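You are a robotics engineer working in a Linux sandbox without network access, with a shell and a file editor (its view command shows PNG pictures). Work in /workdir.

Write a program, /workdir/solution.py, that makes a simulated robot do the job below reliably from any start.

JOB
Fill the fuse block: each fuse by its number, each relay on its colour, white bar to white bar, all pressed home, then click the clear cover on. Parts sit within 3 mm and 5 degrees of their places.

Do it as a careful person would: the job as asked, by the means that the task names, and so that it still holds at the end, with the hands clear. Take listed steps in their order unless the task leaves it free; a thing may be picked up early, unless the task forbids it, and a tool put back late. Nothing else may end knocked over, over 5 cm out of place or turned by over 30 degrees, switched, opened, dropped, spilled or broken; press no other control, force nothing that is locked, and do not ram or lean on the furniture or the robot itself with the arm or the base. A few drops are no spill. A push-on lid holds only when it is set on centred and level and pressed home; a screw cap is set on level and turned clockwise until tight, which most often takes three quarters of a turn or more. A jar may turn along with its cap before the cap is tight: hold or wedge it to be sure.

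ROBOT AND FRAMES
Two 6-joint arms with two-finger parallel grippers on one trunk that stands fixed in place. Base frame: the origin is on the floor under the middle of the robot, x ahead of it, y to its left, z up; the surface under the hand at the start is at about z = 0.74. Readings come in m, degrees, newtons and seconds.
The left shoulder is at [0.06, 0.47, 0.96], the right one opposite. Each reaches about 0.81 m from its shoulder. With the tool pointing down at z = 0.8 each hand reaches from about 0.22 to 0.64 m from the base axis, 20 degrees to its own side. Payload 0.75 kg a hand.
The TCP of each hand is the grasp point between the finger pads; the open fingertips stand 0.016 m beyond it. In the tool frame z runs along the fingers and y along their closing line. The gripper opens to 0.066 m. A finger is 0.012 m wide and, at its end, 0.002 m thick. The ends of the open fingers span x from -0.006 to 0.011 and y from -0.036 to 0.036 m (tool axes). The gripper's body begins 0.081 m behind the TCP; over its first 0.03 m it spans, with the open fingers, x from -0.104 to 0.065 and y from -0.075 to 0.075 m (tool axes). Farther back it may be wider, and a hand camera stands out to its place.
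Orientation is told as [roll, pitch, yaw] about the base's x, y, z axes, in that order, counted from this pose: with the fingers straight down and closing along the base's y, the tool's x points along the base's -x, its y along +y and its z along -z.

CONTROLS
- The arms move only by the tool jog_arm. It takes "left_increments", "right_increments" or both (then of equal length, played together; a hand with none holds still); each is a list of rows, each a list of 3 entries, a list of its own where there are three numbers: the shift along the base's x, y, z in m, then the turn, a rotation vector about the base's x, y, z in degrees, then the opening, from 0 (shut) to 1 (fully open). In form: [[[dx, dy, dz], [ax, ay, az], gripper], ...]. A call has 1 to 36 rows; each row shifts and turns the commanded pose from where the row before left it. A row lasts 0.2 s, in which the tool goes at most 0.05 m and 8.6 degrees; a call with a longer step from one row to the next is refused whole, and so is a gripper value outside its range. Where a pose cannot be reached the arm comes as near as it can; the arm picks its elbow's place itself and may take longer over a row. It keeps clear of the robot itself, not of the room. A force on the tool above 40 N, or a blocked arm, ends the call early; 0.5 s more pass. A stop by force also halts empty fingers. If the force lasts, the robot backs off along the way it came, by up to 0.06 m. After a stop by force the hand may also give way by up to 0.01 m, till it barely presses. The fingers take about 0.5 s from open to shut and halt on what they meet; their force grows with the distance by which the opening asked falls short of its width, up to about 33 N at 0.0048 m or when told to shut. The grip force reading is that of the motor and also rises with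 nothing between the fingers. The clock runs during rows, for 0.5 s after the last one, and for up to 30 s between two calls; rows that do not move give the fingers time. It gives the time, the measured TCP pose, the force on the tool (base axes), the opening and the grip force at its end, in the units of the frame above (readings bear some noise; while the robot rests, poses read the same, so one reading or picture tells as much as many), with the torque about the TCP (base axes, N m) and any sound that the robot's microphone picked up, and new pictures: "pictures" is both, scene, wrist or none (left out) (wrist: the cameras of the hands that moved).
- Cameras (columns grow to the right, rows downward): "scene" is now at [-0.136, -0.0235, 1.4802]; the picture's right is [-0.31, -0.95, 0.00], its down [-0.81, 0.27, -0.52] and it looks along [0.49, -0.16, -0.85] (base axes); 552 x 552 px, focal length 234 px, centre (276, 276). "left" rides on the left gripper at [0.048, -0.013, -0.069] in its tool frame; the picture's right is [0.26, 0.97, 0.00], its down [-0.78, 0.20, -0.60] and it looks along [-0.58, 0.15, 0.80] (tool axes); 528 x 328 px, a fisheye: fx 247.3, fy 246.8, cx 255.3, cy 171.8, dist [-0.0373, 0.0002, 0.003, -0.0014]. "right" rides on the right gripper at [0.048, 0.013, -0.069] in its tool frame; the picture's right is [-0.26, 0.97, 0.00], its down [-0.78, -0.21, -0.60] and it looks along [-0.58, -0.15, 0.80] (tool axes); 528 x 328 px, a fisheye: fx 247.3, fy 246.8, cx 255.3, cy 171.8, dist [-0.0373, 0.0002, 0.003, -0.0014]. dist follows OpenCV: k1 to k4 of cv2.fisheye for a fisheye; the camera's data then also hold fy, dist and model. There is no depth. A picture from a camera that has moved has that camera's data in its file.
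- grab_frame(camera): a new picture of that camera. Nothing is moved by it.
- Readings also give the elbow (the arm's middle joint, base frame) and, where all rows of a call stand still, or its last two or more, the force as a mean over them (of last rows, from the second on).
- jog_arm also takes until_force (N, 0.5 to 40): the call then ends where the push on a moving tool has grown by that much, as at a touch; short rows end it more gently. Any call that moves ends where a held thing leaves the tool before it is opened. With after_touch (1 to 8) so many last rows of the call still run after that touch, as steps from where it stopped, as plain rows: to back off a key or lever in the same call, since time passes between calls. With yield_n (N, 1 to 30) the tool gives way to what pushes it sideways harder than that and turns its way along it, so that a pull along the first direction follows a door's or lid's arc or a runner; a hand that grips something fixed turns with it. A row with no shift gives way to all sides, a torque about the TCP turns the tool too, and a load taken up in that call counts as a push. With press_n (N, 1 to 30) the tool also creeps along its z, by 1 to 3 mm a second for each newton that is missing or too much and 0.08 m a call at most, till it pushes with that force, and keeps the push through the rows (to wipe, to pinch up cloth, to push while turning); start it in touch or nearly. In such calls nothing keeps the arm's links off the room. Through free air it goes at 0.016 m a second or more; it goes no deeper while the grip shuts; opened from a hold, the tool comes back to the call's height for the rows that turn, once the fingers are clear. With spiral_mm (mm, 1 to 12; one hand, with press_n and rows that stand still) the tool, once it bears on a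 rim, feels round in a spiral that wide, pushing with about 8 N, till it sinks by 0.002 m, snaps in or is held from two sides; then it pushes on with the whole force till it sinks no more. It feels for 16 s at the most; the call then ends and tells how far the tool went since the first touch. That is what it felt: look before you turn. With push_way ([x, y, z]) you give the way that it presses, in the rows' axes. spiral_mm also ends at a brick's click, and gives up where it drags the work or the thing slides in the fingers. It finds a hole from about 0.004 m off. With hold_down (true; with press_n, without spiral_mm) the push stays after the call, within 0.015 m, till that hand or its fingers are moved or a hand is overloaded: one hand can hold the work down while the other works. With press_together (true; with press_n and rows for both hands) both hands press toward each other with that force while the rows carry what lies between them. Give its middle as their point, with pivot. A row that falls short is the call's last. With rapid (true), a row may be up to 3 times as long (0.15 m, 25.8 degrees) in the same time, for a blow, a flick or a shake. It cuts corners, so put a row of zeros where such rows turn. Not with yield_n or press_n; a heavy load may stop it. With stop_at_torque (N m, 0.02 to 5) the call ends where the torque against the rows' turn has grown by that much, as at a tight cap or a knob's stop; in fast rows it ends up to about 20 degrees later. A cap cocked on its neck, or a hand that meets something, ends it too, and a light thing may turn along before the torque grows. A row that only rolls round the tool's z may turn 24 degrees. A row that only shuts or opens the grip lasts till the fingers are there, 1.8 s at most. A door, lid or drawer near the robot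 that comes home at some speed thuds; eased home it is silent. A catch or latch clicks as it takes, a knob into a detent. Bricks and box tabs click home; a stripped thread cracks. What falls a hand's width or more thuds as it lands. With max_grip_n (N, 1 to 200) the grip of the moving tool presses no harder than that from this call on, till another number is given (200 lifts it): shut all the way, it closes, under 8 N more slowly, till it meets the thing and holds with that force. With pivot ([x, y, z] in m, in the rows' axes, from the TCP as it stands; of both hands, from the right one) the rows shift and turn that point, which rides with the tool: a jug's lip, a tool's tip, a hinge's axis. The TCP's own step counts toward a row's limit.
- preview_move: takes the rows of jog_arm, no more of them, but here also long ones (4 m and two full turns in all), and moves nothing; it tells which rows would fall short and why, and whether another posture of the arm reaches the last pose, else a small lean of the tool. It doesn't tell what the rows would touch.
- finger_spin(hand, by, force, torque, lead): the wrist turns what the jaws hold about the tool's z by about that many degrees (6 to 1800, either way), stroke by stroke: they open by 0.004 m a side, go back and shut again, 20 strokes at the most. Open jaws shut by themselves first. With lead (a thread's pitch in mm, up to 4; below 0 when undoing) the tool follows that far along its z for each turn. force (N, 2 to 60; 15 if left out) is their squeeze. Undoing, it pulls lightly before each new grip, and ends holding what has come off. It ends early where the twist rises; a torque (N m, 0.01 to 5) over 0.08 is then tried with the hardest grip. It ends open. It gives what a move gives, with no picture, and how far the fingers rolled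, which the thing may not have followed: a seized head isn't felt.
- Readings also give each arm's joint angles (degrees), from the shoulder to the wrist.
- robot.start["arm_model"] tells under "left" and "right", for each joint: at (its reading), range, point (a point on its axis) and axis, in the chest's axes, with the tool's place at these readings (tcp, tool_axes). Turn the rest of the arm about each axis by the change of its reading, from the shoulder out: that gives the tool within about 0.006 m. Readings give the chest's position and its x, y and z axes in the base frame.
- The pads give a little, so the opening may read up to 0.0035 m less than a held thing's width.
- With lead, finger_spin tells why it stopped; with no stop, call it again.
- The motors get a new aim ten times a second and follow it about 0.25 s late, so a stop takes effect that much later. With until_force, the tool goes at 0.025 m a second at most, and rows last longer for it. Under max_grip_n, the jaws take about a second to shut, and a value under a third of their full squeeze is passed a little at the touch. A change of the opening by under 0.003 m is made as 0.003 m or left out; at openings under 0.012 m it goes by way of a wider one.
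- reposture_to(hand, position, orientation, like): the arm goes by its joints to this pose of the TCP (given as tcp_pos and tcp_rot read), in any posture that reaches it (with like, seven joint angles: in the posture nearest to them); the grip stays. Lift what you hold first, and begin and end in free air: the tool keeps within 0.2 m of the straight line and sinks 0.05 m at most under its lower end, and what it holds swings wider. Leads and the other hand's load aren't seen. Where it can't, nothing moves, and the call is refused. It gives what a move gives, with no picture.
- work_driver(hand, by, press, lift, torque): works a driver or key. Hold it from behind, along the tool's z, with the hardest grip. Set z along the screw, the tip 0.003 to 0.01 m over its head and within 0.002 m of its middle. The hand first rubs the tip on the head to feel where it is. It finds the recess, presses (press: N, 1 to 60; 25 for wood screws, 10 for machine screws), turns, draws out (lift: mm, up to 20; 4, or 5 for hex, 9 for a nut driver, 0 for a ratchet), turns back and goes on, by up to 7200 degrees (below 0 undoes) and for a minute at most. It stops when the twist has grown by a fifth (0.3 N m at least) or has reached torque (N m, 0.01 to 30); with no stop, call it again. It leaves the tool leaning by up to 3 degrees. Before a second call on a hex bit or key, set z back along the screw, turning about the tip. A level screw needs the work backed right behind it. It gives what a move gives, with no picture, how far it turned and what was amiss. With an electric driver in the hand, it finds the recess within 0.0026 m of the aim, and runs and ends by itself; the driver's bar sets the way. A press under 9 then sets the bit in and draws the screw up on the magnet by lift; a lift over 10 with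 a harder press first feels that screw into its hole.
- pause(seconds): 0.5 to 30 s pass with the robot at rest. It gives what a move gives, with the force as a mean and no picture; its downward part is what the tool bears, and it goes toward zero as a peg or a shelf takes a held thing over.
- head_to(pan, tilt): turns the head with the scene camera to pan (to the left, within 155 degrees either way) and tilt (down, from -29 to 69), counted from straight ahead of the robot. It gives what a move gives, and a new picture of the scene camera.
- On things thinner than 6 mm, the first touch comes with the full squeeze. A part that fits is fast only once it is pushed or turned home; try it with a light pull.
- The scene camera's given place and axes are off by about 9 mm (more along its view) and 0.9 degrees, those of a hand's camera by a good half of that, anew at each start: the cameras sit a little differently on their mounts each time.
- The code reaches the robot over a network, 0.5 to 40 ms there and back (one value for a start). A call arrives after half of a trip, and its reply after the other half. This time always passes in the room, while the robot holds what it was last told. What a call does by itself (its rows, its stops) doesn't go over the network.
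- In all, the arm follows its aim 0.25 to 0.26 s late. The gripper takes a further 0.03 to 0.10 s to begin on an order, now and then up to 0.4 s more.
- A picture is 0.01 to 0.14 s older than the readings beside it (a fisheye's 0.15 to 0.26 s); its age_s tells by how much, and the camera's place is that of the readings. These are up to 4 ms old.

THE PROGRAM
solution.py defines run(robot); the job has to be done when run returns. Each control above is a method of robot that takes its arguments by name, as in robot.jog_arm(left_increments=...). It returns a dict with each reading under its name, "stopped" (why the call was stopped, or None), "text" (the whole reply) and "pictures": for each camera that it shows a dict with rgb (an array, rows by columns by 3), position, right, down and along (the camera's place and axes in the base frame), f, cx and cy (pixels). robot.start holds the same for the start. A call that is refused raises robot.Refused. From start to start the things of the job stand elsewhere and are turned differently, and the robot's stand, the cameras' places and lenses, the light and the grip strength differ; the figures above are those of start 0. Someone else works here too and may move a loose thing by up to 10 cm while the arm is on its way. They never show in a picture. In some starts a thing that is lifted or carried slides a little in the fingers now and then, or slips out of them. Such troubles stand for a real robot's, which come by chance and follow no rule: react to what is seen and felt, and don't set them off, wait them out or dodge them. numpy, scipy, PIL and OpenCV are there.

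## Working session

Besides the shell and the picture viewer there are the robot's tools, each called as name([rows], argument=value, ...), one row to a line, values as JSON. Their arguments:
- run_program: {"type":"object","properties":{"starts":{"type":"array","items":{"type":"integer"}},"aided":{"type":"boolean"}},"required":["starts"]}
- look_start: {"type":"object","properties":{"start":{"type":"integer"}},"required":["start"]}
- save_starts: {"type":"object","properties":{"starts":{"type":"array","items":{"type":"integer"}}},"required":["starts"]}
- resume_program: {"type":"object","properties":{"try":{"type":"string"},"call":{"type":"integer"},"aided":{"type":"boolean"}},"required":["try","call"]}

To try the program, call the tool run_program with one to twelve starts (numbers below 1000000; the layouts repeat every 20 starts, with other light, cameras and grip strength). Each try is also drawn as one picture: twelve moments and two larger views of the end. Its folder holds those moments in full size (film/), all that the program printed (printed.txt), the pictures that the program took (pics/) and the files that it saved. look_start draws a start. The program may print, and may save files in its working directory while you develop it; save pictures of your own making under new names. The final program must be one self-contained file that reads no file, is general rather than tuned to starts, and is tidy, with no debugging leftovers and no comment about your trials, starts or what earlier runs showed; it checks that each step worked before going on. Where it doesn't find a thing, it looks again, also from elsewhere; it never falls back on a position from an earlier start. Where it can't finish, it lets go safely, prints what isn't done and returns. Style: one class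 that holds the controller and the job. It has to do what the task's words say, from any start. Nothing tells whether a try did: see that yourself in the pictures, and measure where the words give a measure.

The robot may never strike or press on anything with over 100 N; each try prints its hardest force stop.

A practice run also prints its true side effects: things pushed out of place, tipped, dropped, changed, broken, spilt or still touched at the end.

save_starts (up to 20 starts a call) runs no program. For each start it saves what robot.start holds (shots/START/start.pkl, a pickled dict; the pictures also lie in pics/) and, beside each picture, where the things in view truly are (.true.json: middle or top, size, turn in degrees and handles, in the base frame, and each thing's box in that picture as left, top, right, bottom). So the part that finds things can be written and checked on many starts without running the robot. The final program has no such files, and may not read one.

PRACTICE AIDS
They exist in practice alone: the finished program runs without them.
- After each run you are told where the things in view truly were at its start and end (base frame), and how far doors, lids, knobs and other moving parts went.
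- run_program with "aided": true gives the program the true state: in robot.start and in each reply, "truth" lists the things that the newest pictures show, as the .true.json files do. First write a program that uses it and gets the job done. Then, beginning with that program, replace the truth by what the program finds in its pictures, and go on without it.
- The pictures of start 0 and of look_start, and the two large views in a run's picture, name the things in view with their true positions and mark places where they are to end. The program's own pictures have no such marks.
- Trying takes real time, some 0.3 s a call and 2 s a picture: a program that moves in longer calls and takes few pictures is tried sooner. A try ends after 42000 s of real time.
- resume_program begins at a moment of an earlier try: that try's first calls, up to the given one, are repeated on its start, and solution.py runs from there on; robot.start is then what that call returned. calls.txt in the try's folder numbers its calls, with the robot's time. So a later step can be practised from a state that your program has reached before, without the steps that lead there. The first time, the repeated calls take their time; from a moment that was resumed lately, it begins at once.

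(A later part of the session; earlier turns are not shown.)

View /workdir/v/a.png

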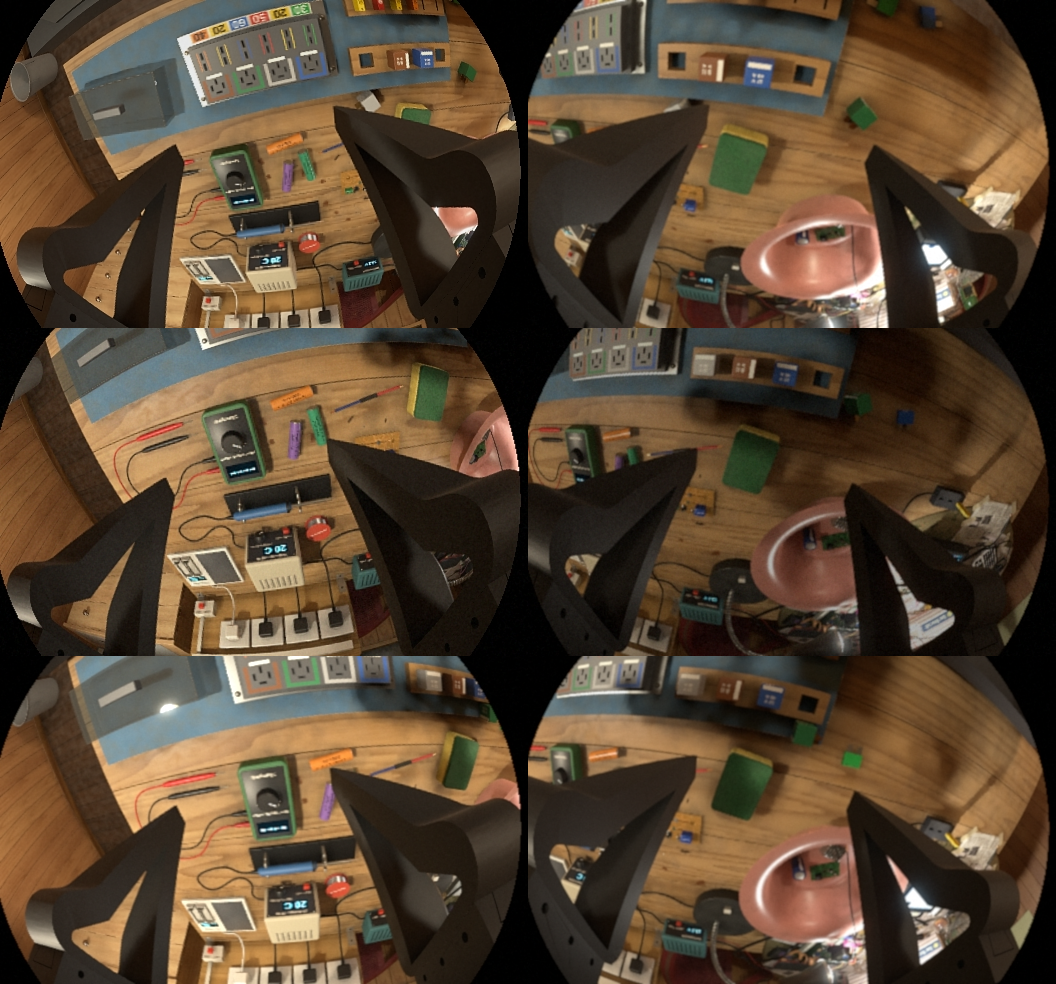

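View /workdir/v/c.png

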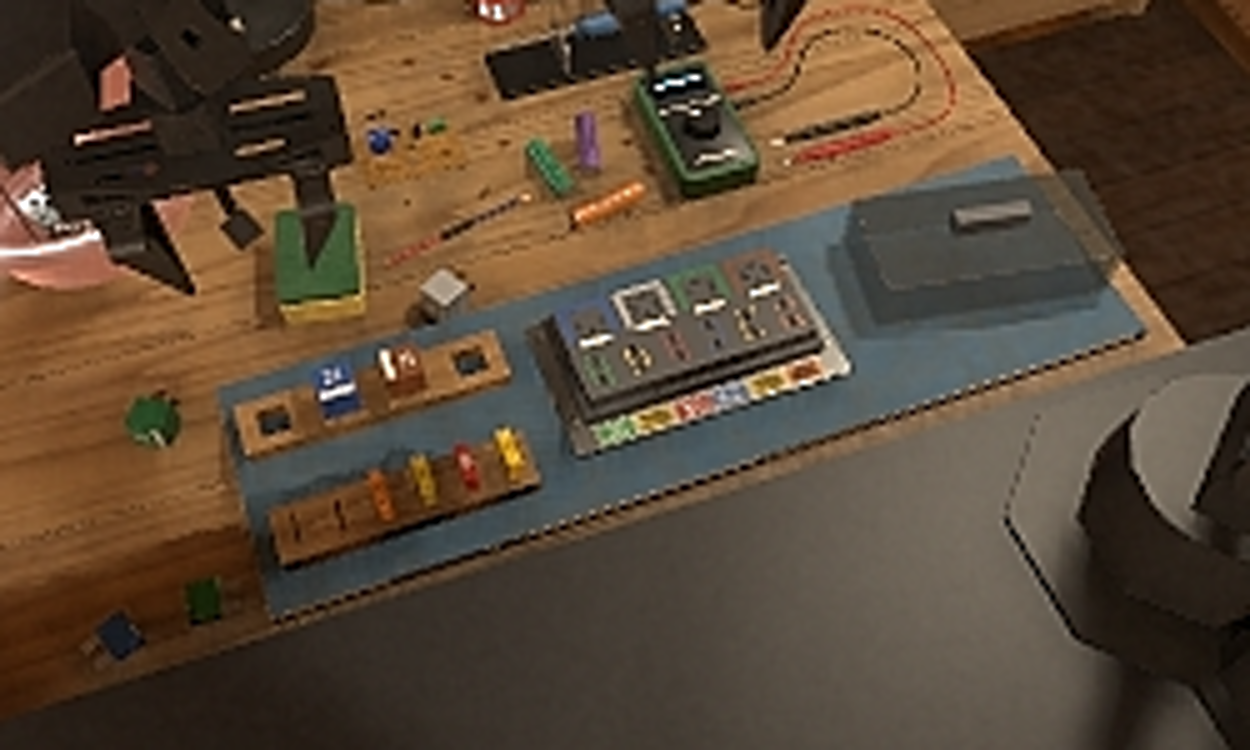

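```bash
cd /workdir; cat > tr.py <<'E'
import json,glob,numpy as np
def load(s):
    seen={};
    for c in ['scene','right','left']:
        d=json.load(open(f'shots/{s}/pics/000_{c}.true.json'))
        for t in d['things']:
            seen[(t['name'],tuple(t.get('centre',[])))]=t
    return list(seen.values())
if __name__=='__main__':
  for s in range(20):
    T=load(s)
    b=[t for t in T if t['name']=='fuse block'][0]
    print('==',s,'block',b['centre'][:2],b['yaw'], 'n',sum('amp fuse' in t['name'] for t in T),sum('cube relay' in t['name'] for t in T))
    for t in T:
        if 'amp fuse' in t['name'] or 'cube relay' in t['name'] or 'cover' in t['name']:
            c=np.array(t['centre'])-np.array(b['centre'])
            if t['tilt']==0 and abs((t['yaw']-b['yaw']+45)%90-45)<2 and 'cover' not in t['name']: 
                continue
            print('    %s rel(%.3f %.3f) abs %s yaw %d tilt %d %s'%(t['name'].split()[0]+' '+t['name'].split()[-1],c[0],c[1],t['centre'],t['yaw'],t['tilt'],t['foot_top_z']))
E
python3 tr.py
```

```text
== 0 block [0.336, -0.255] -89.0 n 6 4
    grey relay rel(0.115 0.155) abs [0.451, -0.1, 0.754] yaw -27 tilt 90 [0.74, 0.768]
    green relay rel(0.076 0.391) abs [0.412, 0.136, 0.754] yaw -30 tilt 90 [0.74, 0.768]
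    thirty fuse rel(-0.078 0.378) abs [0.258, 0.123, 0.744] yaw -95 tilt 88 [0.739, 0.749]
    sixty fuse rel(-0.086 0.448) abs [0.25, 0.193, 0.744] yaw 113 tilt 88 [0.739, 0.749]
    clear cover rel(0.006 -0.248) abs [0.342, -0.503, 0.784] yaw -99 tilt 0 [0.752, 0.816]
== 1 block [0.285, -0.193] -89.0 n 6 4
    green relay rel(0.063 0.370) abs [0.348, 0.177, 0.759] yaw 120 tilt 90 [0.74, 0.778]
    thirty fuse rel(-0.076 0.368) abs [0.209, 0.175, 0.744] yaw 93 tilt 88 [0.739, 0.749]
    sixty fuse rel(0.063 0.458) abs [0.348, 0.265, 0.744] yaw 17 tilt 88 [0.739, 0.749]
    clear cover rel(0.000 -0.237) abs [0.285, -0.43, 0.784] yaw -89 tilt 0 [0.752, 0.816]
== 2 block [0.288, -0.208] -90.0 n 6 4
    green relay rel(0.079 0.319) abs [0.367, 0.111, 0.766] yaw -138 tilt 90 [0.752, 0.78]
    thirty fuse rel(0.096 0.401) abs [0.384, 0.193, 0.744] yaw -176 tilt 88 [0.739, 0.749]
    twenty fuse rel(-0.034 0.149) abs [0.254, -0.059, 0.771] yaw 41 tilt 0 [0.754, 0.788]
    clear cover rel(-0.002 -0.237) abs [0.286, -0.445, 0.784] yaw -90 tilt 0 [0.752, 0.816]
== 3 block [0.388, -0.202] -89.0 n 6 4
    green relay rel(0.035 0.415) abs [0.423, 0.213, 0.754] yaw 95 tilt 90 [0.74, 0.768]
    thirty fuse rel(-0.036 0.320) abs [0.352, 0.118, 0.77] yaw -3 tilt 2 [0.753, 0.788]
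    sixty fuse rel(0.089 0.411) abs [0.477, 0.209, 0.744] yaw -61 tilt 88 [0.739, 0.749]
    clear cover rel(0.001 -0.237) abs [0.389, -0.439, 0.784] yaw -89 tilt 0 [0.752, 0.816]
== 4 block [0.349, -0.161] -89.0 n 6 4
    blue relay rel(0.108 0.328) abs [0.457, 0.167, 0.761] yaw 44 tilt 119 [0.74, 0.783]
    grey relay rel(0.124 0.117) abs [0.473, -0.044, 0.754] yaw -2 tilt 90 [0.74, 0.768]
    green relay rel(0.027 0.372) abs [0.376, 0.211, 0.754] yaw 132 tilt 90 [0.74, 0.768]
    brown relay rel(0.079 0.173) abs [0.428, 0.012, 0.766] yaw 3 tilt 90 [0.752, 0.78]
    sixty fuse rel(-0.077 0.386) abs [0.272, 0.225, 0.744] yaw 98 tilt 88 [0.739, 0.749]
    clear cover rel(-0.001 -0.252) abs [0.348, -0.413, 0.784] yaw 84 tilt 0 [0.752, 0.816]
== 5 block [0.349, -0.31] -90.0 n 6 4
    blue relay rel(0.062 0.353) abs [0.411, 0.043, 0.763] yaw 90 tilt 110 [0.74, 0.787]
    grey relay rel(0.112 0.144) abs [0.461, -0.166, 0.754] yaw 115 tilt 90 [0.74, 0.768]
    green relay rel(0.088 0.395) abs [0.437, 0.085, 0.754] yaw -53 tilt 90 [0.74, 0.768]
    sixty fuse rel(-0.032 0.388) abs [0.317, 0.078, 0.744] yaw 137 tilt 88 [0.739, 0.749]
    clear cover rel(-0.003 -0.237) abs [0.346, -0.547, 0.784] yaw -90 tilt 0 [0.752, 0.816]
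== 6 block [0.284, -0.209] -91.0 n 6 4
    green relay rel(0.063 0.383) abs [0.347, 0.174, 0.758] yaw 113 tilt 180 [0.74, 0.777]
    thirty fuse rel(-0.058 0.353) abs [0.226, 0.144, 0.752] yaw 90 tilt 87 [0.739, 0.765]
    sixty fuse rel(-0.037 0.450) abs [0.247, 0.241, 0.744] yaw -46 tilt 88 [0.739, 0.749]
    forty fuse rel(-0.010 0.282) abs [0.274, 0.073, 0.756] yaw 87 tilt 88 [0.751, 0.761]
    clear cover rel(0.019 -0.240) abs [0.303, -0.449, 0.784] yaw 174 tilt 0 [0.752, 0.816]
== 7 block [0.346, -0.125] -91.0 n 6 4
    grey relay rel(0.138 0.101) abs [0.484, -0.024, 0.754] yaw 8 tilt 90 [0.74, 0.768]
    green relay rel(0.117 0.312) abs [0.463, 0.187, 0.759] yaw 11 tilt 59 [0.734, 0.784]
    sixty fuse rel(-0.009 0.327) abs [0.337, 0.202, 0.756] yaw -71 tilt 88 [0.751, 0.761]
    clear cover rel(-0.007 -0.236) abs [0.339, -0.361, 0.784] yaw -91 tilt 0 [0.752, 0.816]
== 8 block [0.287, -0.245] -91.0 n 6 4
    grey relay rel(0.141 0.161) abs [0.428, -0.084, 0.754] yaw -38 tilt 90 [0.74, 0.768]
    green relay rel(0.062 0.402) abs [0.349, 0.157, 0.754] yaw 73 tilt 90 [0.74, 0.768]
    thirty fuse rel(-0.020 0.346) abs [0.267, 0.101, 0.756] yaw 89 tilt 88 [0.751, 0.761]
    clear cover rel(-0.009 -0.237) abs [0.278, -0.482, 0.784] yaw -91 tilt 0 [0.752, 0.816]
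== 9 block [0.296, -0.159] -91.0 n 6 4
    blue relay rel(0.082 0.294) abs [0.378, 0.135, 0.766] yaw -25 tilt 90 [0.752, 0.78]
    grey relay rel(0.089 0.143) abs [0.385, -0.016, 0.766] yaw -10 tilt 90 [0.752, 0.78]
    green relay rel(0.064 0.362) abs [0.36, 0.203, 0.754] yaw -158 tilt 90 [0.74, 0.768]
    brown relay rel(0.085 0.204) abs [0.381, 0.045, 0.766] yaw -112 tilt 90 [0.752, 0.78]
    thirty fuse rel(0.029 0.439) abs [0.325, 0.28, 0.744] yaw 8 tilt 88 [0.739, 0.749]
    clear cover rel(-0.006 -0.237) abs [0.29, -0.396, 0.784] yaw -91 tilt 0 [0.752, 0.816]
== 10 block [0.352, -0.14] -90.0 n 6 4
    blue relay rel(0.090 0.308) abs [0.442, 0.168, 0.766] yaw 25 tilt 90 [0.752, 0.78]
    green relay rel(0.034 0.388) abs [0.386, 0.248, 0.754] yaw 22 tilt 90 [0.74, 0.768]
    brown relay rel(0.083 0.190) abs [0.435, 0.05, 0.766] yaw 15 tilt 90 [0.752, 0.78]
    sixty fuse rel(-0.084 0.409) abs [0.268, 0.269, 0.744] yaw -79 tilt 88 [0.739, 0.749]
    clear cover rel(-0.004 -0.237) abs [0.348, -0.377, 0.784] yaw -90 tilt 0 [0.752, 0.816]
== 11 block [0.34, -0.121] -89.0 n 6 4
    grey relay rel(0.138 0.101) abs [0.478, -0.02, 0.754] yaw -118 tilt 90 [0.74, 0.768]
    green relay rel(0.086 0.374) abs [0.426, 0.253, 0.758] yaw 80 tilt 180 [0.74, 0.777]
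    sixty fuse rel(-0.033 0.347) abs [0.307, 0.226, 0.756] yaw 57 tilt 88 [0.751, 0.761]
    clear cover rel(0.000 -0.237) abs [0.34, -0.358, 0.784] yaw -89 tilt 0 [0.752, 0.816]
== 12 block [0.408, -0.259] 97.0 n 6 4
    blue relay rel(0.020 0.297) abs [0.428, 0.038, 0.772] yaw -89 tilt 0 [0.754, 0.791]
    grey relay rel(0.130 0.125) abs [0.538, -0.134, 0.754] yaw -121 tilt 90 [0.74, 0.768]
    green relay rel(0.068 0.378) abs [0.476, 0.119, 0.766] yaw 56 tilt 90 [0.752, 0.78]
    brown relay rel(0.066 0.246) abs [0.474, -0.013, 0.766] yaw -28 tilt 90 [0.752, 0.78]
    thirty fuse rel(-0.074 0.318) abs [0.334, 0.059, 0.771] yaw -89 tilt 0 [0.753, 0.788]
    twenty fuse rel(-0.073 0.256) abs [0.335, -0.003, 0.771] yaw -89 tilt 0 [0.753, 0.788]
    fifty fuse rel(-0.073 0.225) abs [0.335, -0.034, 0.771] yaw -89 tilt 0 [0.753, 0.788]
    sixty fuse rel(-0.057 0.392) abs [0.351, 0.133, 0.751] yaw 88 tilt 79 [0.737, 0.765]
    twenty fuse rel(-0.072 0.194) abs [0.336, -0.065, 0.771] yaw -89 tilt 0 [0.753, 0.788]
    forty fuse rel(-0.074 0.287) abs [0.334, 0.028, 0.771] yaw -89 tilt 0 [0.753, 0.788]
    clear cover rel(-0.016 -0.243) abs [0.392, -0.502, 0.784] yaw 92 tilt 0 [0.752, 0.816]
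== 13 block [0.43, -0.132] -78.0 n 6 4
    blue relay rel(0.012 0.282) abs [0.442, 0.15, 0.772] yaw -90 tilt 0 [0.754, 0.791]
    grey relay rel(0.094 0.200) abs [0.524, 0.068, 0.754] yaw -63 tilt 90 [0.74, 0.768]
    green relay rel(0.083 0.370) abs [0.513, 0.238, 0.761] yaw -22 tilt 119 [0.74, 0.783]
    brown relay rel(0.012 0.232) abs [0.442, 0.1, 0.772] yaw 180 tilt 0 [0.754, 0.791]
    thirty fuse rel(-0.081 0.305) abs [0.349, 0.173, 0.771] yaw -90 tilt 0 [0.753, 0.788]
    twenty fuse rel(-0.041 0.233) abs [0.389, 0.101, 0.756] yaw 76 tilt 88 [0.751, 0.761]
    fifty fuse rel(-0.037 0.163) abs [0.393, 0.031, 0.756] yaw 64 tilt 88 [0.751, 0.761]
    sixty fuse rel(-0.081 0.336) abs [0.349, 0.204, 0.771] yaw -90 tilt 0 [0.753, 0.788]
    twenty fuse rel(-0.082 0.181) abs [0.348, 0.049, 0.771] yaw -90 tilt 0 [0.753, 0.788]
    forty fuse rel(-0.082 0.274) abs [0.348, 0.142, 0.771] yaw -90 tilt 0 [0.753, 0.788]
    clear cover rel(-0.024 -0.264) abs [0.406, -0.396, 0.784] yaw -81 tilt 0 [0.752, 0.816]
== 14 block [0.352, -0.14] -90.0 n 6 4
    grey relay rel(0.097 0.152) abs [0.449, 0.012, 0.766] yaw -12 tilt 90 [0.752, 0.78]
    green relay rel(0.052 0.370) abs [0.404, 0.23, 0.759] yaw 121 tilt 90 [0.74, 0.777]
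    thirty fuse rel(-0.057 0.344) abs [0.295, 0.204, 0.756] yaw 3 tilt 88 [0.751, 0.761]
    sixty fuse rel(-0.094 0.419) abs [0.258, 0.279, 0.744] yaw 13 tilt 88 [0.739, 0.749]
    clear cover rel(-0.004 -0.237) abs [0.348, -0.377, 0.784] yaw -90 tilt 0 [0.752, 0.816]
== 15 block [0.338, -0.159] -89.0 n 6 4
    green relay rel(0.092 0.404) abs [0.43, 0.245, 0.754] yaw 127 tilt 90 [0.74, 0.768]
    thirty fuse rel(-0.077 0.393) abs [0.261, 0.234, 0.744] yaw 175 tilt 88 [0.739, 0.749]
    twenty fuse rel(-0.032 0.125) abs [0.306, -0.034, 0.756] yaw -1 tilt 88 [0.751, 0.761]
    clear cover rel(0.023 -0.234) abs [0.361, -0.393, 0.784] yaw -116 tilt 0 [0.752, 0.816]
== 16 block [0.351, -0.143] -90.0 n 6 4
    green relay rel(0.113 0.324) abs [0.464, 0.181, 0.758] yaw 2 tilt 57 [0.734, 0.781]
    thirty fuse rel(-0.023 0.348) abs [0.328, 0.205, 0.755] yaw 93 tilt 102 [0.74, 0.77]
    sixty fuse rel(-0.061 0.350) abs [0.29, 0.207, 0.753] yaw 92 tilt 83 [0.738, 0.767]
    forty fuse rel(-0.012 0.277) abs [0.339, 0.134, 0.756] yaw 3 tilt 88 [0.751, 0.761]
    clear cover rel(-0.003 -0.237) abs [0.348, -0.38, 0.784] yaw -90 tilt 0 [0.752, 0.816]
== 17 block [0.391, -0.153] -94.0 n 6 4
    blue relay rel(0.037 0.301) abs [0.428, 0.148, 0.772] yaw -89 tilt 0 [0.754, 0.791]
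    grey relay rel(0.039 0.201) abs [0.43, 0.048, 0.772] yaw -89 tilt 0 [0.754, 0.791]
    green relay rel(0.036 0.351) abs [0.427, 0.198, 0.772] yaw 1 tilt 0 [0.754, 0.791]
    brown relay rel(0.038 0.251) abs [0.429, 0.098, 0.772] yaw -179 tilt 0 [0.754, 0.791]
    thirty fuse rel(-0.039 0.393) abs [0.352, 0.24, 0.753] yaw 89 tilt 93 [0.74, 0.766]
    twenty fuse rel(-0.012 0.251) abs [0.379, 0.098, 0.756] yaw 118 tilt 88 [0.751, 0.761]
    fifty fuse rel(-0.009 0.196) abs [0.382, 0.043, 0.756] yaw -175 tilt 88 [0.751, 0.761]
    sixty fuse rel(-0.058 0.353) abs [0.333, 0.2, 0.771] yaw -89 tilt 0 [0.753, 0.788]
    twenty fuse rel(-0.055 0.198) abs [0.336, 0.045, 0.771] yaw -89 tilt 0 [0.753, 0.788]
    forty fuse rel(-0.057 0.291) abs [0.334, 0.138, 0.771] yaw -89 tilt 0 [0.753, 0.788]
    clear cover rel(0.032 -0.243) abs [0.423, -0.396, 0.784] yaw -5 tilt 0 [0.752, 0.816]
== 18 block [0.346, -0.16] -88.0 n 6 4
    grey relay rel(0.122 0.157) abs [0.468, -0.003, 0.754] yaw 159 tilt 90 [0.74, 0.768]
    green relay rel(0.078 0.341) abs [0.424, 0.181, 0.766] yaw 13 tilt 90 [0.752, 0.78]
    brown relay rel(0.077 0.187) abs [0.423, 0.027, 0.766] yaw 7 tilt 90 [0.752, 0.78]
    sixty fuse rel(-0.018 0.428) abs [0.328, 0.268, 0.744] yaw -33 tilt 88 [0.739, 0.749]
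    clear cover rel(0.022 -0.249) abs [0.368, -0.409, 0.784] yaw -73 tilt 0 [0.752, 0.816]
== 19 block [0.352, -0.19] -90.0 n 6 4
    grey relay rel(0.132 0.130) abs [0.484, -0.06, 0.754] yaw 51 tilt 90 [0.74, 0.768]
    green relay rel(0.096 0.373) abs [0.448, 0.183, 0.754] yaw -94 tilt 90 [0.74, 0.768]
    thirty fuse rel(-0.027 0.359) abs [0.325, 0.169, 0.751] yaw 53 tilt 104 [0.74, 0.762]
    sixty fuse rel(-0.052 0.378) abs [0.3, 0.188, 0.744] yaw -28 tilt 88 [0.739, 0.749]
    clear cover rel(0.024 -0.234) abs [0.376, -0.424, 0.784] yaw -109 tilt 0 [0.752, 0.816]
```

```bash
cd /workdir; python3 -c "
import cv2,numpy as np,json
from tr import load
ims=[]
for s in range(20):
    d=json.load(open(f'shots/{s}/pics/000_scene.true.json'))
    b=[t for t in d['things'] if t['name']=='fuse block'][0]['box']
    cx=(b[0]+b[2])//2-20;cy=(b[1]+b[3])//2+10
    im=cv2.imread(f'shots/{s}/pics/000_scene.png')[cy-65:cy+65,cx-125:cx+125]
    im=cv2.resize(im,None,fx=3,fy=3,interpolation=cv2.INTER_CUBIC)
    cv2.putText(im,str(s),(5,25),0,0.9,(255,255,255),2)
    ims.append(im)
for k in range(3):
    I=ims[k*8:k*8+8]
    cv2.imwrite(f'v/s{k}.png',np.vstack([np.hstack(I[i:i+2]) for i in range(0,len(I),2)]))
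"
```

```text
(no output)
```

View /workdir/v/s0.png

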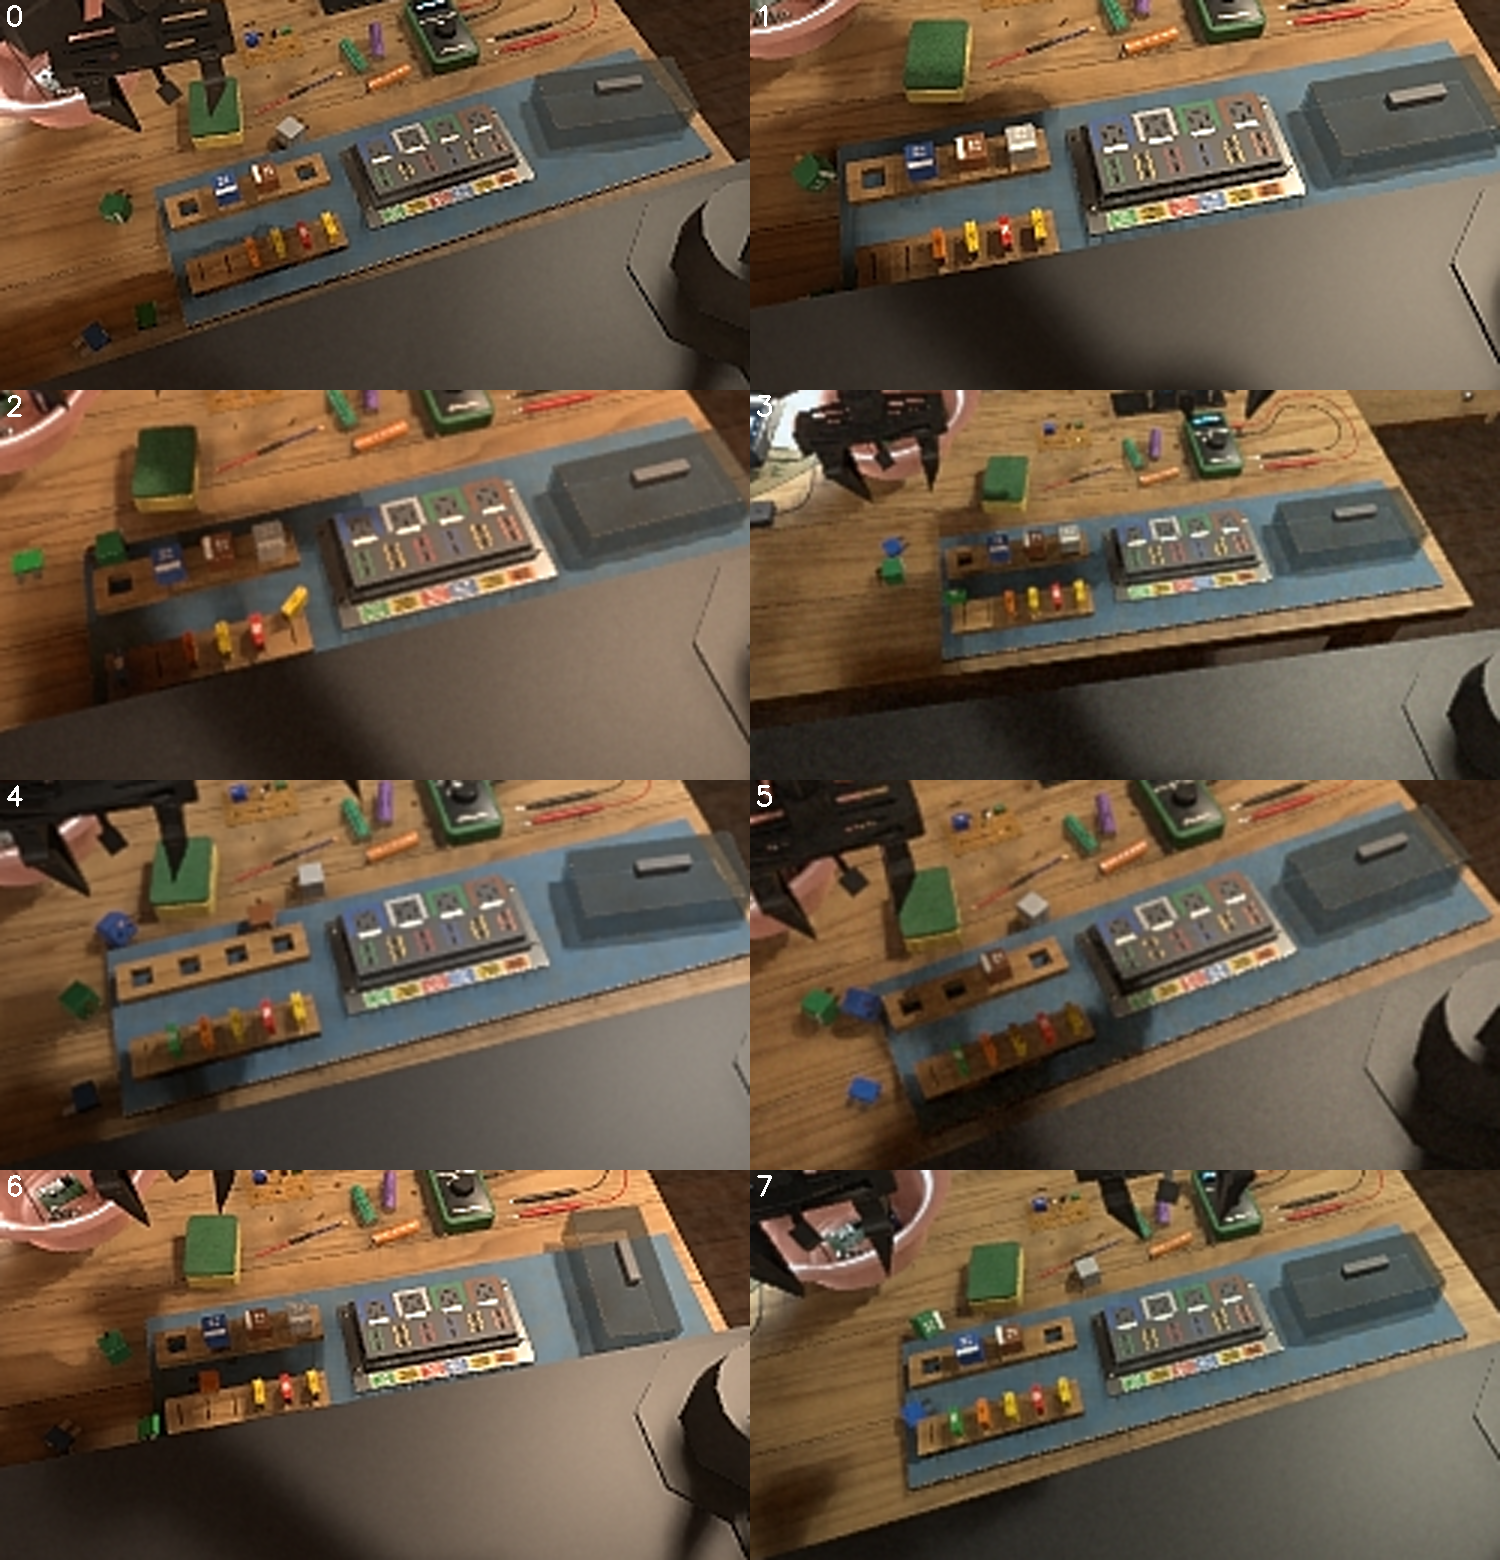

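View /workdir/v/s1.png

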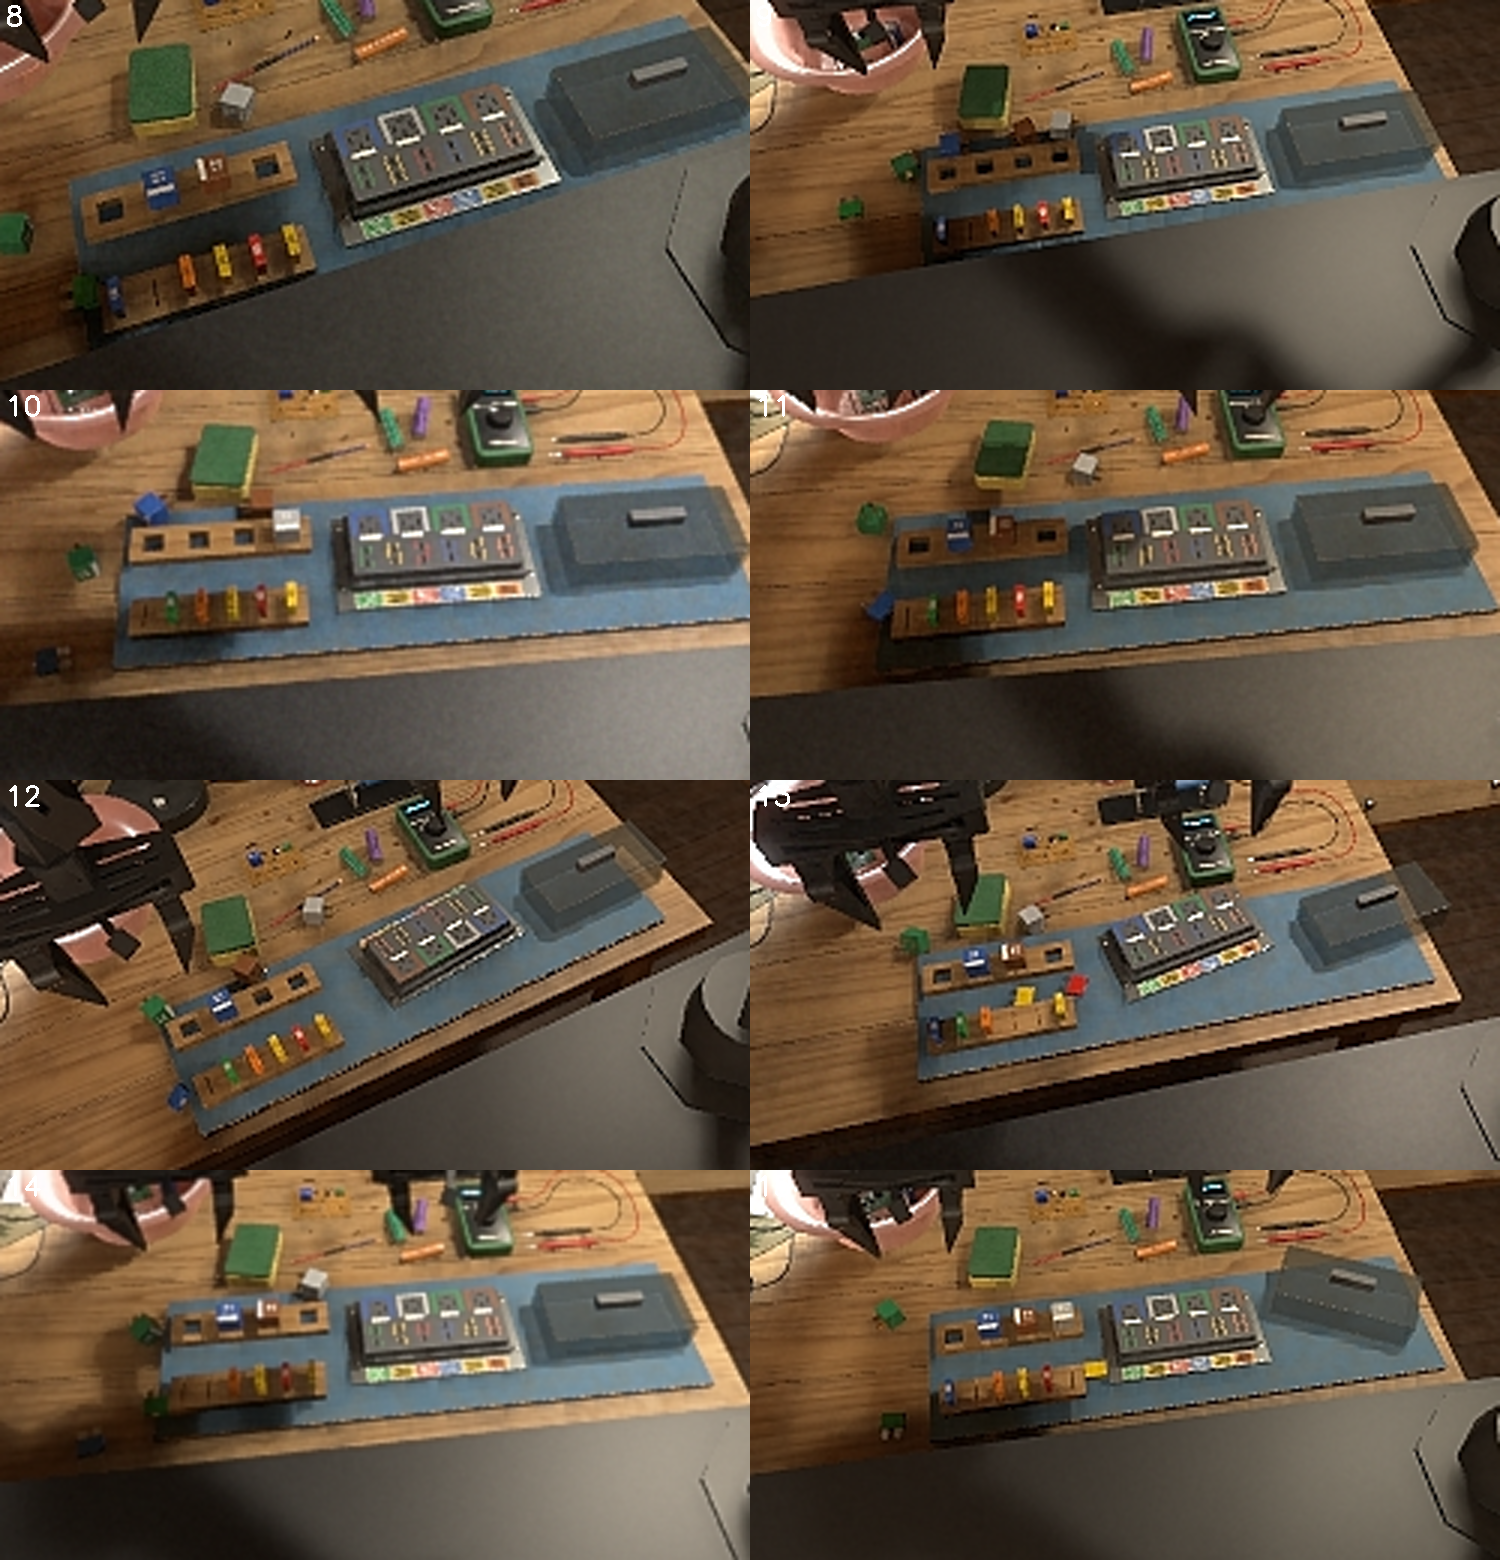

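View /workdir/v/s2.png

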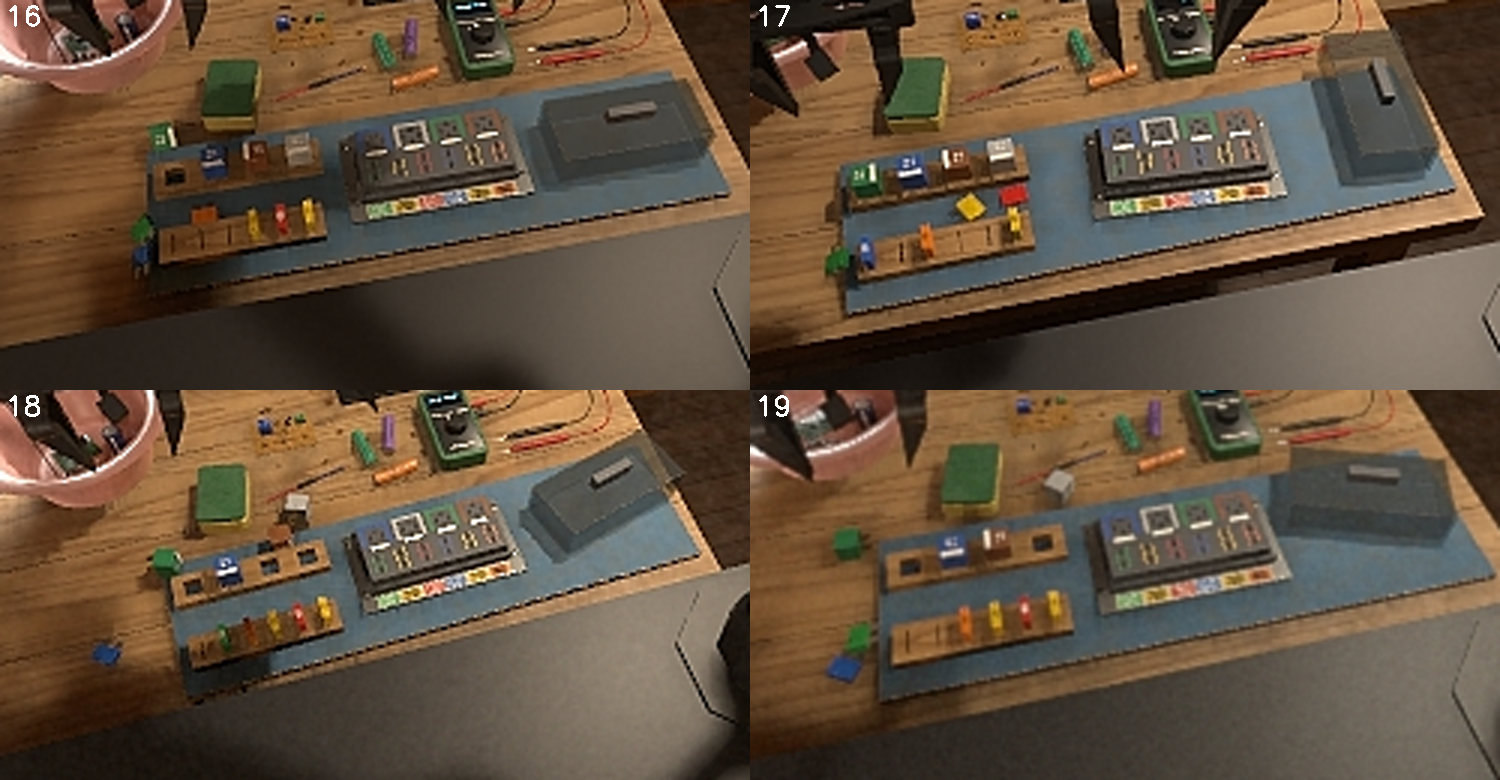

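look_start(start=12)

```text
time: 0.0
left_tcp_pos: [0.2814, 0.0683, 1.0457]
left_tcp_rot: [1.2, 0.7, -0.1]
left_contact_force: [0.4, -1.5, -0.1]
left_moment: [0.01, -0.01, -0.02]
left_grip_width: 0.066
left_gripper_force: 0.0
left_joint angles: [61.1, 21.3, 0.0, 63.5, 0.1, 96.6, 60.9]
left_elbow: [0.139, 0.3259, 1.2179]
right_tcp_pos: [0.3203, -0.2687, 1.059]
right_tcp_rot: [-0.6, 0.8, 0.1]
right_contact_force: [-0.2, 0.6, 1.0]
right_moment: [-0.03, -0.04, -0.01]
right_grip_width: 0.066
right_gripper_force: 0.1
right_joint angles: [37.7, -5.1, 0.0, 96.1, 0.1, 90.0, 37.5]
right_elbow: [0.0861, -0.4499, 1.264]
chest position: [-0.0, -0.0, 0.96]
chest axes: [[1.0, -0.0002, 0.0], [0.0002, 1.0, 0.0], [0.0, 0.0, 1.0]]
head pan, tilt: [-27.2, 62.1]
pictures: runs/002_start12/pics/000_scene.png, runs/002_start12/pics/000_right.png, runs/002_start12/pics/000_left.png
```

```bash
cd /workdir; cat > solution.py <<'E'
import numpy as np, os, sys, time, pickle
from scipy.spatial.transform import Rotation as Rot
R0=np.diag([-1.,1,-1])
def rot(rpy): return Rot.from_euler('xyz',rpy,degrees=True).as_matrix()@R0
class C:
    def __init__(s,robot):
        s.r=robot; s.last=robot.start
    def pose(s,h): return np.array(s.last[h+'_tcp_pos']),rot(s.last[h+'_tcp_rot'])
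    def go(s,h,p,rpy,g=1,pics='none',still=1):
        p0,Ra=s.pose(h); d=np.array(p)-p0; rv=np.degrees(Rot.from_matrix(rot(rpy)@Ra.T).as_rotvec())
        n=int(max(1,np.ceil(np.linalg.norm(d)/0.03),np.ceil(np.linalg.norm(rv)/7)))
        rows=[[list(d/n),list(rv/n),g]]*n+[[[0,0,0],[0,0,0],g]]*still
        kw={h+'_increments':rows}
        if pics!='none': kw['pictures']=pics
        t=time.time()
        s.last=s.r.jog_arm(**kw)
        print(h,'cmd',np.round(p,4),rpy,'got',s.last[h+'_tcp_pos'],s.last[h+'_tcp_rot'],'F',s.last[h+'_contact_force'],'t',s.last['time'],s.last['stopped'],'real %.2f'%(time.time()-t))
        return s.last
def run(robot):
    print(os.getcwd(),sys.version,os.cpu_count())
    c=C(robot)
    print(robot.start['truth'])
    T={t['name']:t for t in robot.start['truth']} if isinstance(robot.start['truth'],list) else None
    b=np.array([0.336,-0.255,0.786])
    c.go('left',[0.3,0.25,0.95],[0,0,0])
    r=c.go('right',b+[-0.02,0,0.12],[0,0,0],pics='both')
    print(r['text']); print(r.keys()); print(r.get('truth'))
    c.go('right',b+[-0.02,0,0.12],[0,0,0],pics='wrist')
    c.go('right',b+[-0.02,0,0.06],[0,0,0],pics='wrist')
    c.go('right',b+[-0.02,0,0.03],[0,0,0],pics='wrist')
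    c.go('right',b+[0.02,0.04,0.03],[0,0,0],pics='wrist')
    c.go('right',b+[0.02,-0.04,0.03],[0,0,0],pics='wrist')
    c.go('right',b+[0.06,0,0.10],[0,30,0],pics='both')
    c.go('right',b+[0.06,0,0.05],[0,30,0],pics='wrist')
    c.go('right',b+[0.0,0,0.10],[0,0,0])
    c.go('right',[0.33,-0.48,0.88],[0,0,0],pics='wrist')
    c.go('right',[0.31,-0.48,0.85],[0,0,0],pics='wrist')
    c.go('right',[0.33,-0.3,0.9],[0,0,0])
    c.go('left',[0.25,0.16,0.85],[0,0,0],pics='wrist')
    c.go('left',[0.25,0.125,0.785],[0,0,0],pics='wrist')
    c.go('left',[0.25,0.19,0.785],[0,0,0],pics='wrist')
    c.go('left',[0.25,0.19,0.85],[0,0,0])
    c.go('left',[0.41,0.136,0.85],[0,0,0],pics='wrist')
    c.go('left',[0.40,0.136,0.80],[0,0,0],pics='wrist')
    c.go('left',[0.40,0.1,0.85],[0,0,0])
    c.go('left',[0.365,-0.02,0.83],[0,0,0],pics='both')
    c.go('left',[0.27,-0.02,0.83],[0,0,0],pics='both')
    c.go('left',[0.27,-0.02,0.83],[0,0,0],g=0,pics='both',still=4)
E
```

```text
(no output)
```

run_program(starts=[0], aided=true)

```text
start 0: the program ran to its end; ended at 34 s after 23 calls; force stops 0; side effects: none; picture: runs/003_start0/film.png
truly, at the start (base frame, m): fuse block middle [0.336, -0.255, 0.769], turned -89.0 degrees; blue cube relay middle [0.374, 0.004, 0.772], turned -89.0 degrees; grey cube relay middle [0.451, -0.1, 0.754], turned -27.0 degrees; green cube relay middle [0.412, 0.136, 0.754], turned -30.0 degrees; brown cube relay middle [0.375, -0.046, 0.772], turned -179.0 degrees; thirty amp fuse middle [0.258, 0.123, 0.744], turned -95.0 degrees; twenty amp fuse middle [0.28, -0.037, 0.771], turned -89.0 degrees; fifty amp fuse middle [0.281, -0.068, 0.771], turned -89.0 degrees; sixty amp fuse middle [0.25, 0.193, 0.744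], turned 113.0 degrees; twenty amp fuse middle [0.282, -0.099, 0.771], turned -89.0 degrees; forty amp fuse middle [0.28, -0.006, 0.771], turned -89.0 degrees; clear fuse cover middle [0.342, -0.503, 0.784], turned -99.0 degrees; sponge middle [0.515, -0.01, 0.756]; blue work board middle [0.332, -0.255, 0.753], turned -89.0 degrees; spliced wire with shrink sleeve middle [0.522, -0.125, 0.743], turned -76.0 degrees; lithium cell middle [0.502, -0.25, 0.749], turned -78.0 degrees
truly, at the end (base frame, m): fuse block middle [0.336, -0.255, 0.769], turned -89.0 degrees; blue cube relay middle [0.374, 0.004, 0.772], turned -89.0 degrees; grey cube relay middle [0.451, -0.1, 0.754], turned -27.0 degrees; green cube relay middle [0.412, 0.136, 0.754], turned -30.0 degrees; brown cube relay middle [0.375, -0.046, 0.772], turned -179.0 degrees; thirty amp fuse middle [0.258, 0.123, 0.744], turned -95.0 degrees; twenty amp fuse middle [0.28, -0.037, 0.771], turned -89.0 degrees; fifty amp fuse middle [0.281, -0.068, 0.771], turned -89.0 degrees; sixty amp fuse middle [0.25, 0.193, 0.744], turned 113.0 degrees; twenty amp fuse middle [0.282, -0.099, 0.771], turned -89.0 degrees; forty amp fuse middle [0.28, -0.006, 0.771], turned -89.0 degrees; clear fuse cover middle [0.342, -0.503, 0.784], turned -99.0 degrees; blue work board middle [0.332, -0.255, 0.753], turned -89.0 degrees; lithium cell middle [0.502, -0.25, 0.749], turned -78.0 degrees; multimeter knob middle [0.541, -0.35, 0.776], turned to 0.0 degrees (shut 0.0, open 120.0); sponge middle [0.515, -0.01, 0.756]
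truly, parts that move: multimeter knob turns from 0 (shut) to 120 (open) degrees: 0 at the start, 0 to 0 on the way, 0 at the end
39, 0.8459] [0.0, 0.3, 0.1] F [0.8, 1.7, 4.1] t 6.1 None real 0.94
right cmd [ 0.316 -0.255  0.816] [0, 0, 0] got [0.3141, -0.2548, 0.8162] [0.2, 0.0, 0.1] F [1.7, 0.0, 4.1] t 7.0 None real 0.87
right cmd [ 0.356 -0.215  0.816] [0, 0, 0] got [0.3537, -0.2221, 0.8106] [-0.7, 0.6, 0.0] F [-6.9, -6.5, 0.9] t 8.2 None real 1.03
right cmd [ 0.356 -0.295  0.816] [0, 0, 0] got [0.3559, -0.2883, 0.813] [-0.3, 0.3, 0.1] F [7.8, 5.4, -4.1] t 9.5 None real 1.17
right cmd [ 0.396 -0.255  0.886] [0, 30, 0] got [0.3953, -0.256, 0.8883] [0.1, 29.7, -0.2] F [-10.8, -4.7, 0.9] t 11.2 None real 1.50
right cmd [ 0.396 -0.255  0.836] [0, 30, 0] got [0.4005, -0.253, 0.8402] [0.4, 29.5, 0.0] F [-0.3, 0.7, 2.9] t 12.3 None real 0.93
right cmd [ 0.336 -0.255  0.886] [0, 0, 0] got [0.3371, -0.2565, 0.8813] [-0.2, 1.1, 0.0] F [8.1, 5.4, -2.2] t 14.1 None real 0.91
right cmd [ 0.33 -0.48  0.88] [0, 0, 0] got [0.3269, -0.4776, 0.884] [0.6, -0.5, 0.2] F [8.4, 1.1, -1.7] t 16.4 None real 1.69
right cmd [ 0.31 -0.48  0.85] [0, 0, 0] got [0.3123, -0.4793, 0.8538] [0.0, -0.9, 0.3] F [1.2, 0.7, 4.5] t 17.5 None real 0.98
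right cmd [ 0.33 -0.3   0.9 ] [0, 0, 0] got [0.3257, -0.3052, 0.8937] [-0.6, 0.7, -0.7] F [-5.2, -5.9, -0.5] t 19.6 None real 1.16
left cmd [0.25 0.16 0.85] [0, 0, 0] got [0.2496, 0.1673, 0.8506] [0.1, -0.1, 0.1] F [-3.7, 8.2, 0.9] t 21.3 None real 1.73
left cmd [0.25  0.125 0.785] [0, 0, 0] got [0.2507, 0.1262, 0.7854] [0.2, -0.2, 0.2] F [-3.0, 7.4, 2.5] t 22.6 None real 1.20
left cmd [0.25  0.19  0.785] [0, 0, 0] got [0.2487, 0.183, 0.7838] [-0.2, -0.2, -0.3] F [3.7, -8.5, -3.9] t 24.0 None real 1.18
left cmd [0.25 0.19 0.85] [0, 0, 0] got [0.2483, 0.1937, 0.8462] [0.6, 0.5, 0.2] F [-1.8, 0.5, -6.1] t 25.3 None real 0.80
left cmd [0.41  0.136 0.85 ] [0, 0, 0] got [0.4082, 0.1333, 0.8536] [-0.6, -0.1, 0.1] F [-9.5, 7.9, 0.5] t 27.2 None real 1.68
left cmd [0.4   0.136 0.8  ] [0, 0, 0] got [0.4056, 0.1356, 0.806] [-0.8, -0.5, 0.2] F [2.1, -0.2, 3.7] t 28.3 None real 1.14
left cmd [0.4  0.1  0.85] [0, 0, 0] got [0.3953, 0.1035, 0.8439] [0.5, 0.5, -0.4] F [-9.7, 9.7, 0.1] t 29.4 None real 0.70
left cmd [ 0.365 -0.02   0.83 ] [0, 0, 0] got [0.3676, -0.0218, 0.8255] [0.4, 0.1, 0.0] F [-12.3, 18.3, 0.1] t 31.2 None real 1.68
left cmd [ 0.27 -0.02  0.83] [0, 0, 0] got [0.2697, -0.0197, 0.8219] [0.7, 0.0, 0.0] F [7.2, -16.3, -3.6] t 32.7 None real 1.44
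left cmd [ 0.27 -0.02  0.83] [0, 0, 0] got [0.2697, -0.0205, 0.8299] [0.0, -0.2, 0.0] F [5.7, -16.2, -2.9] t 34.2 None real 1.41
```

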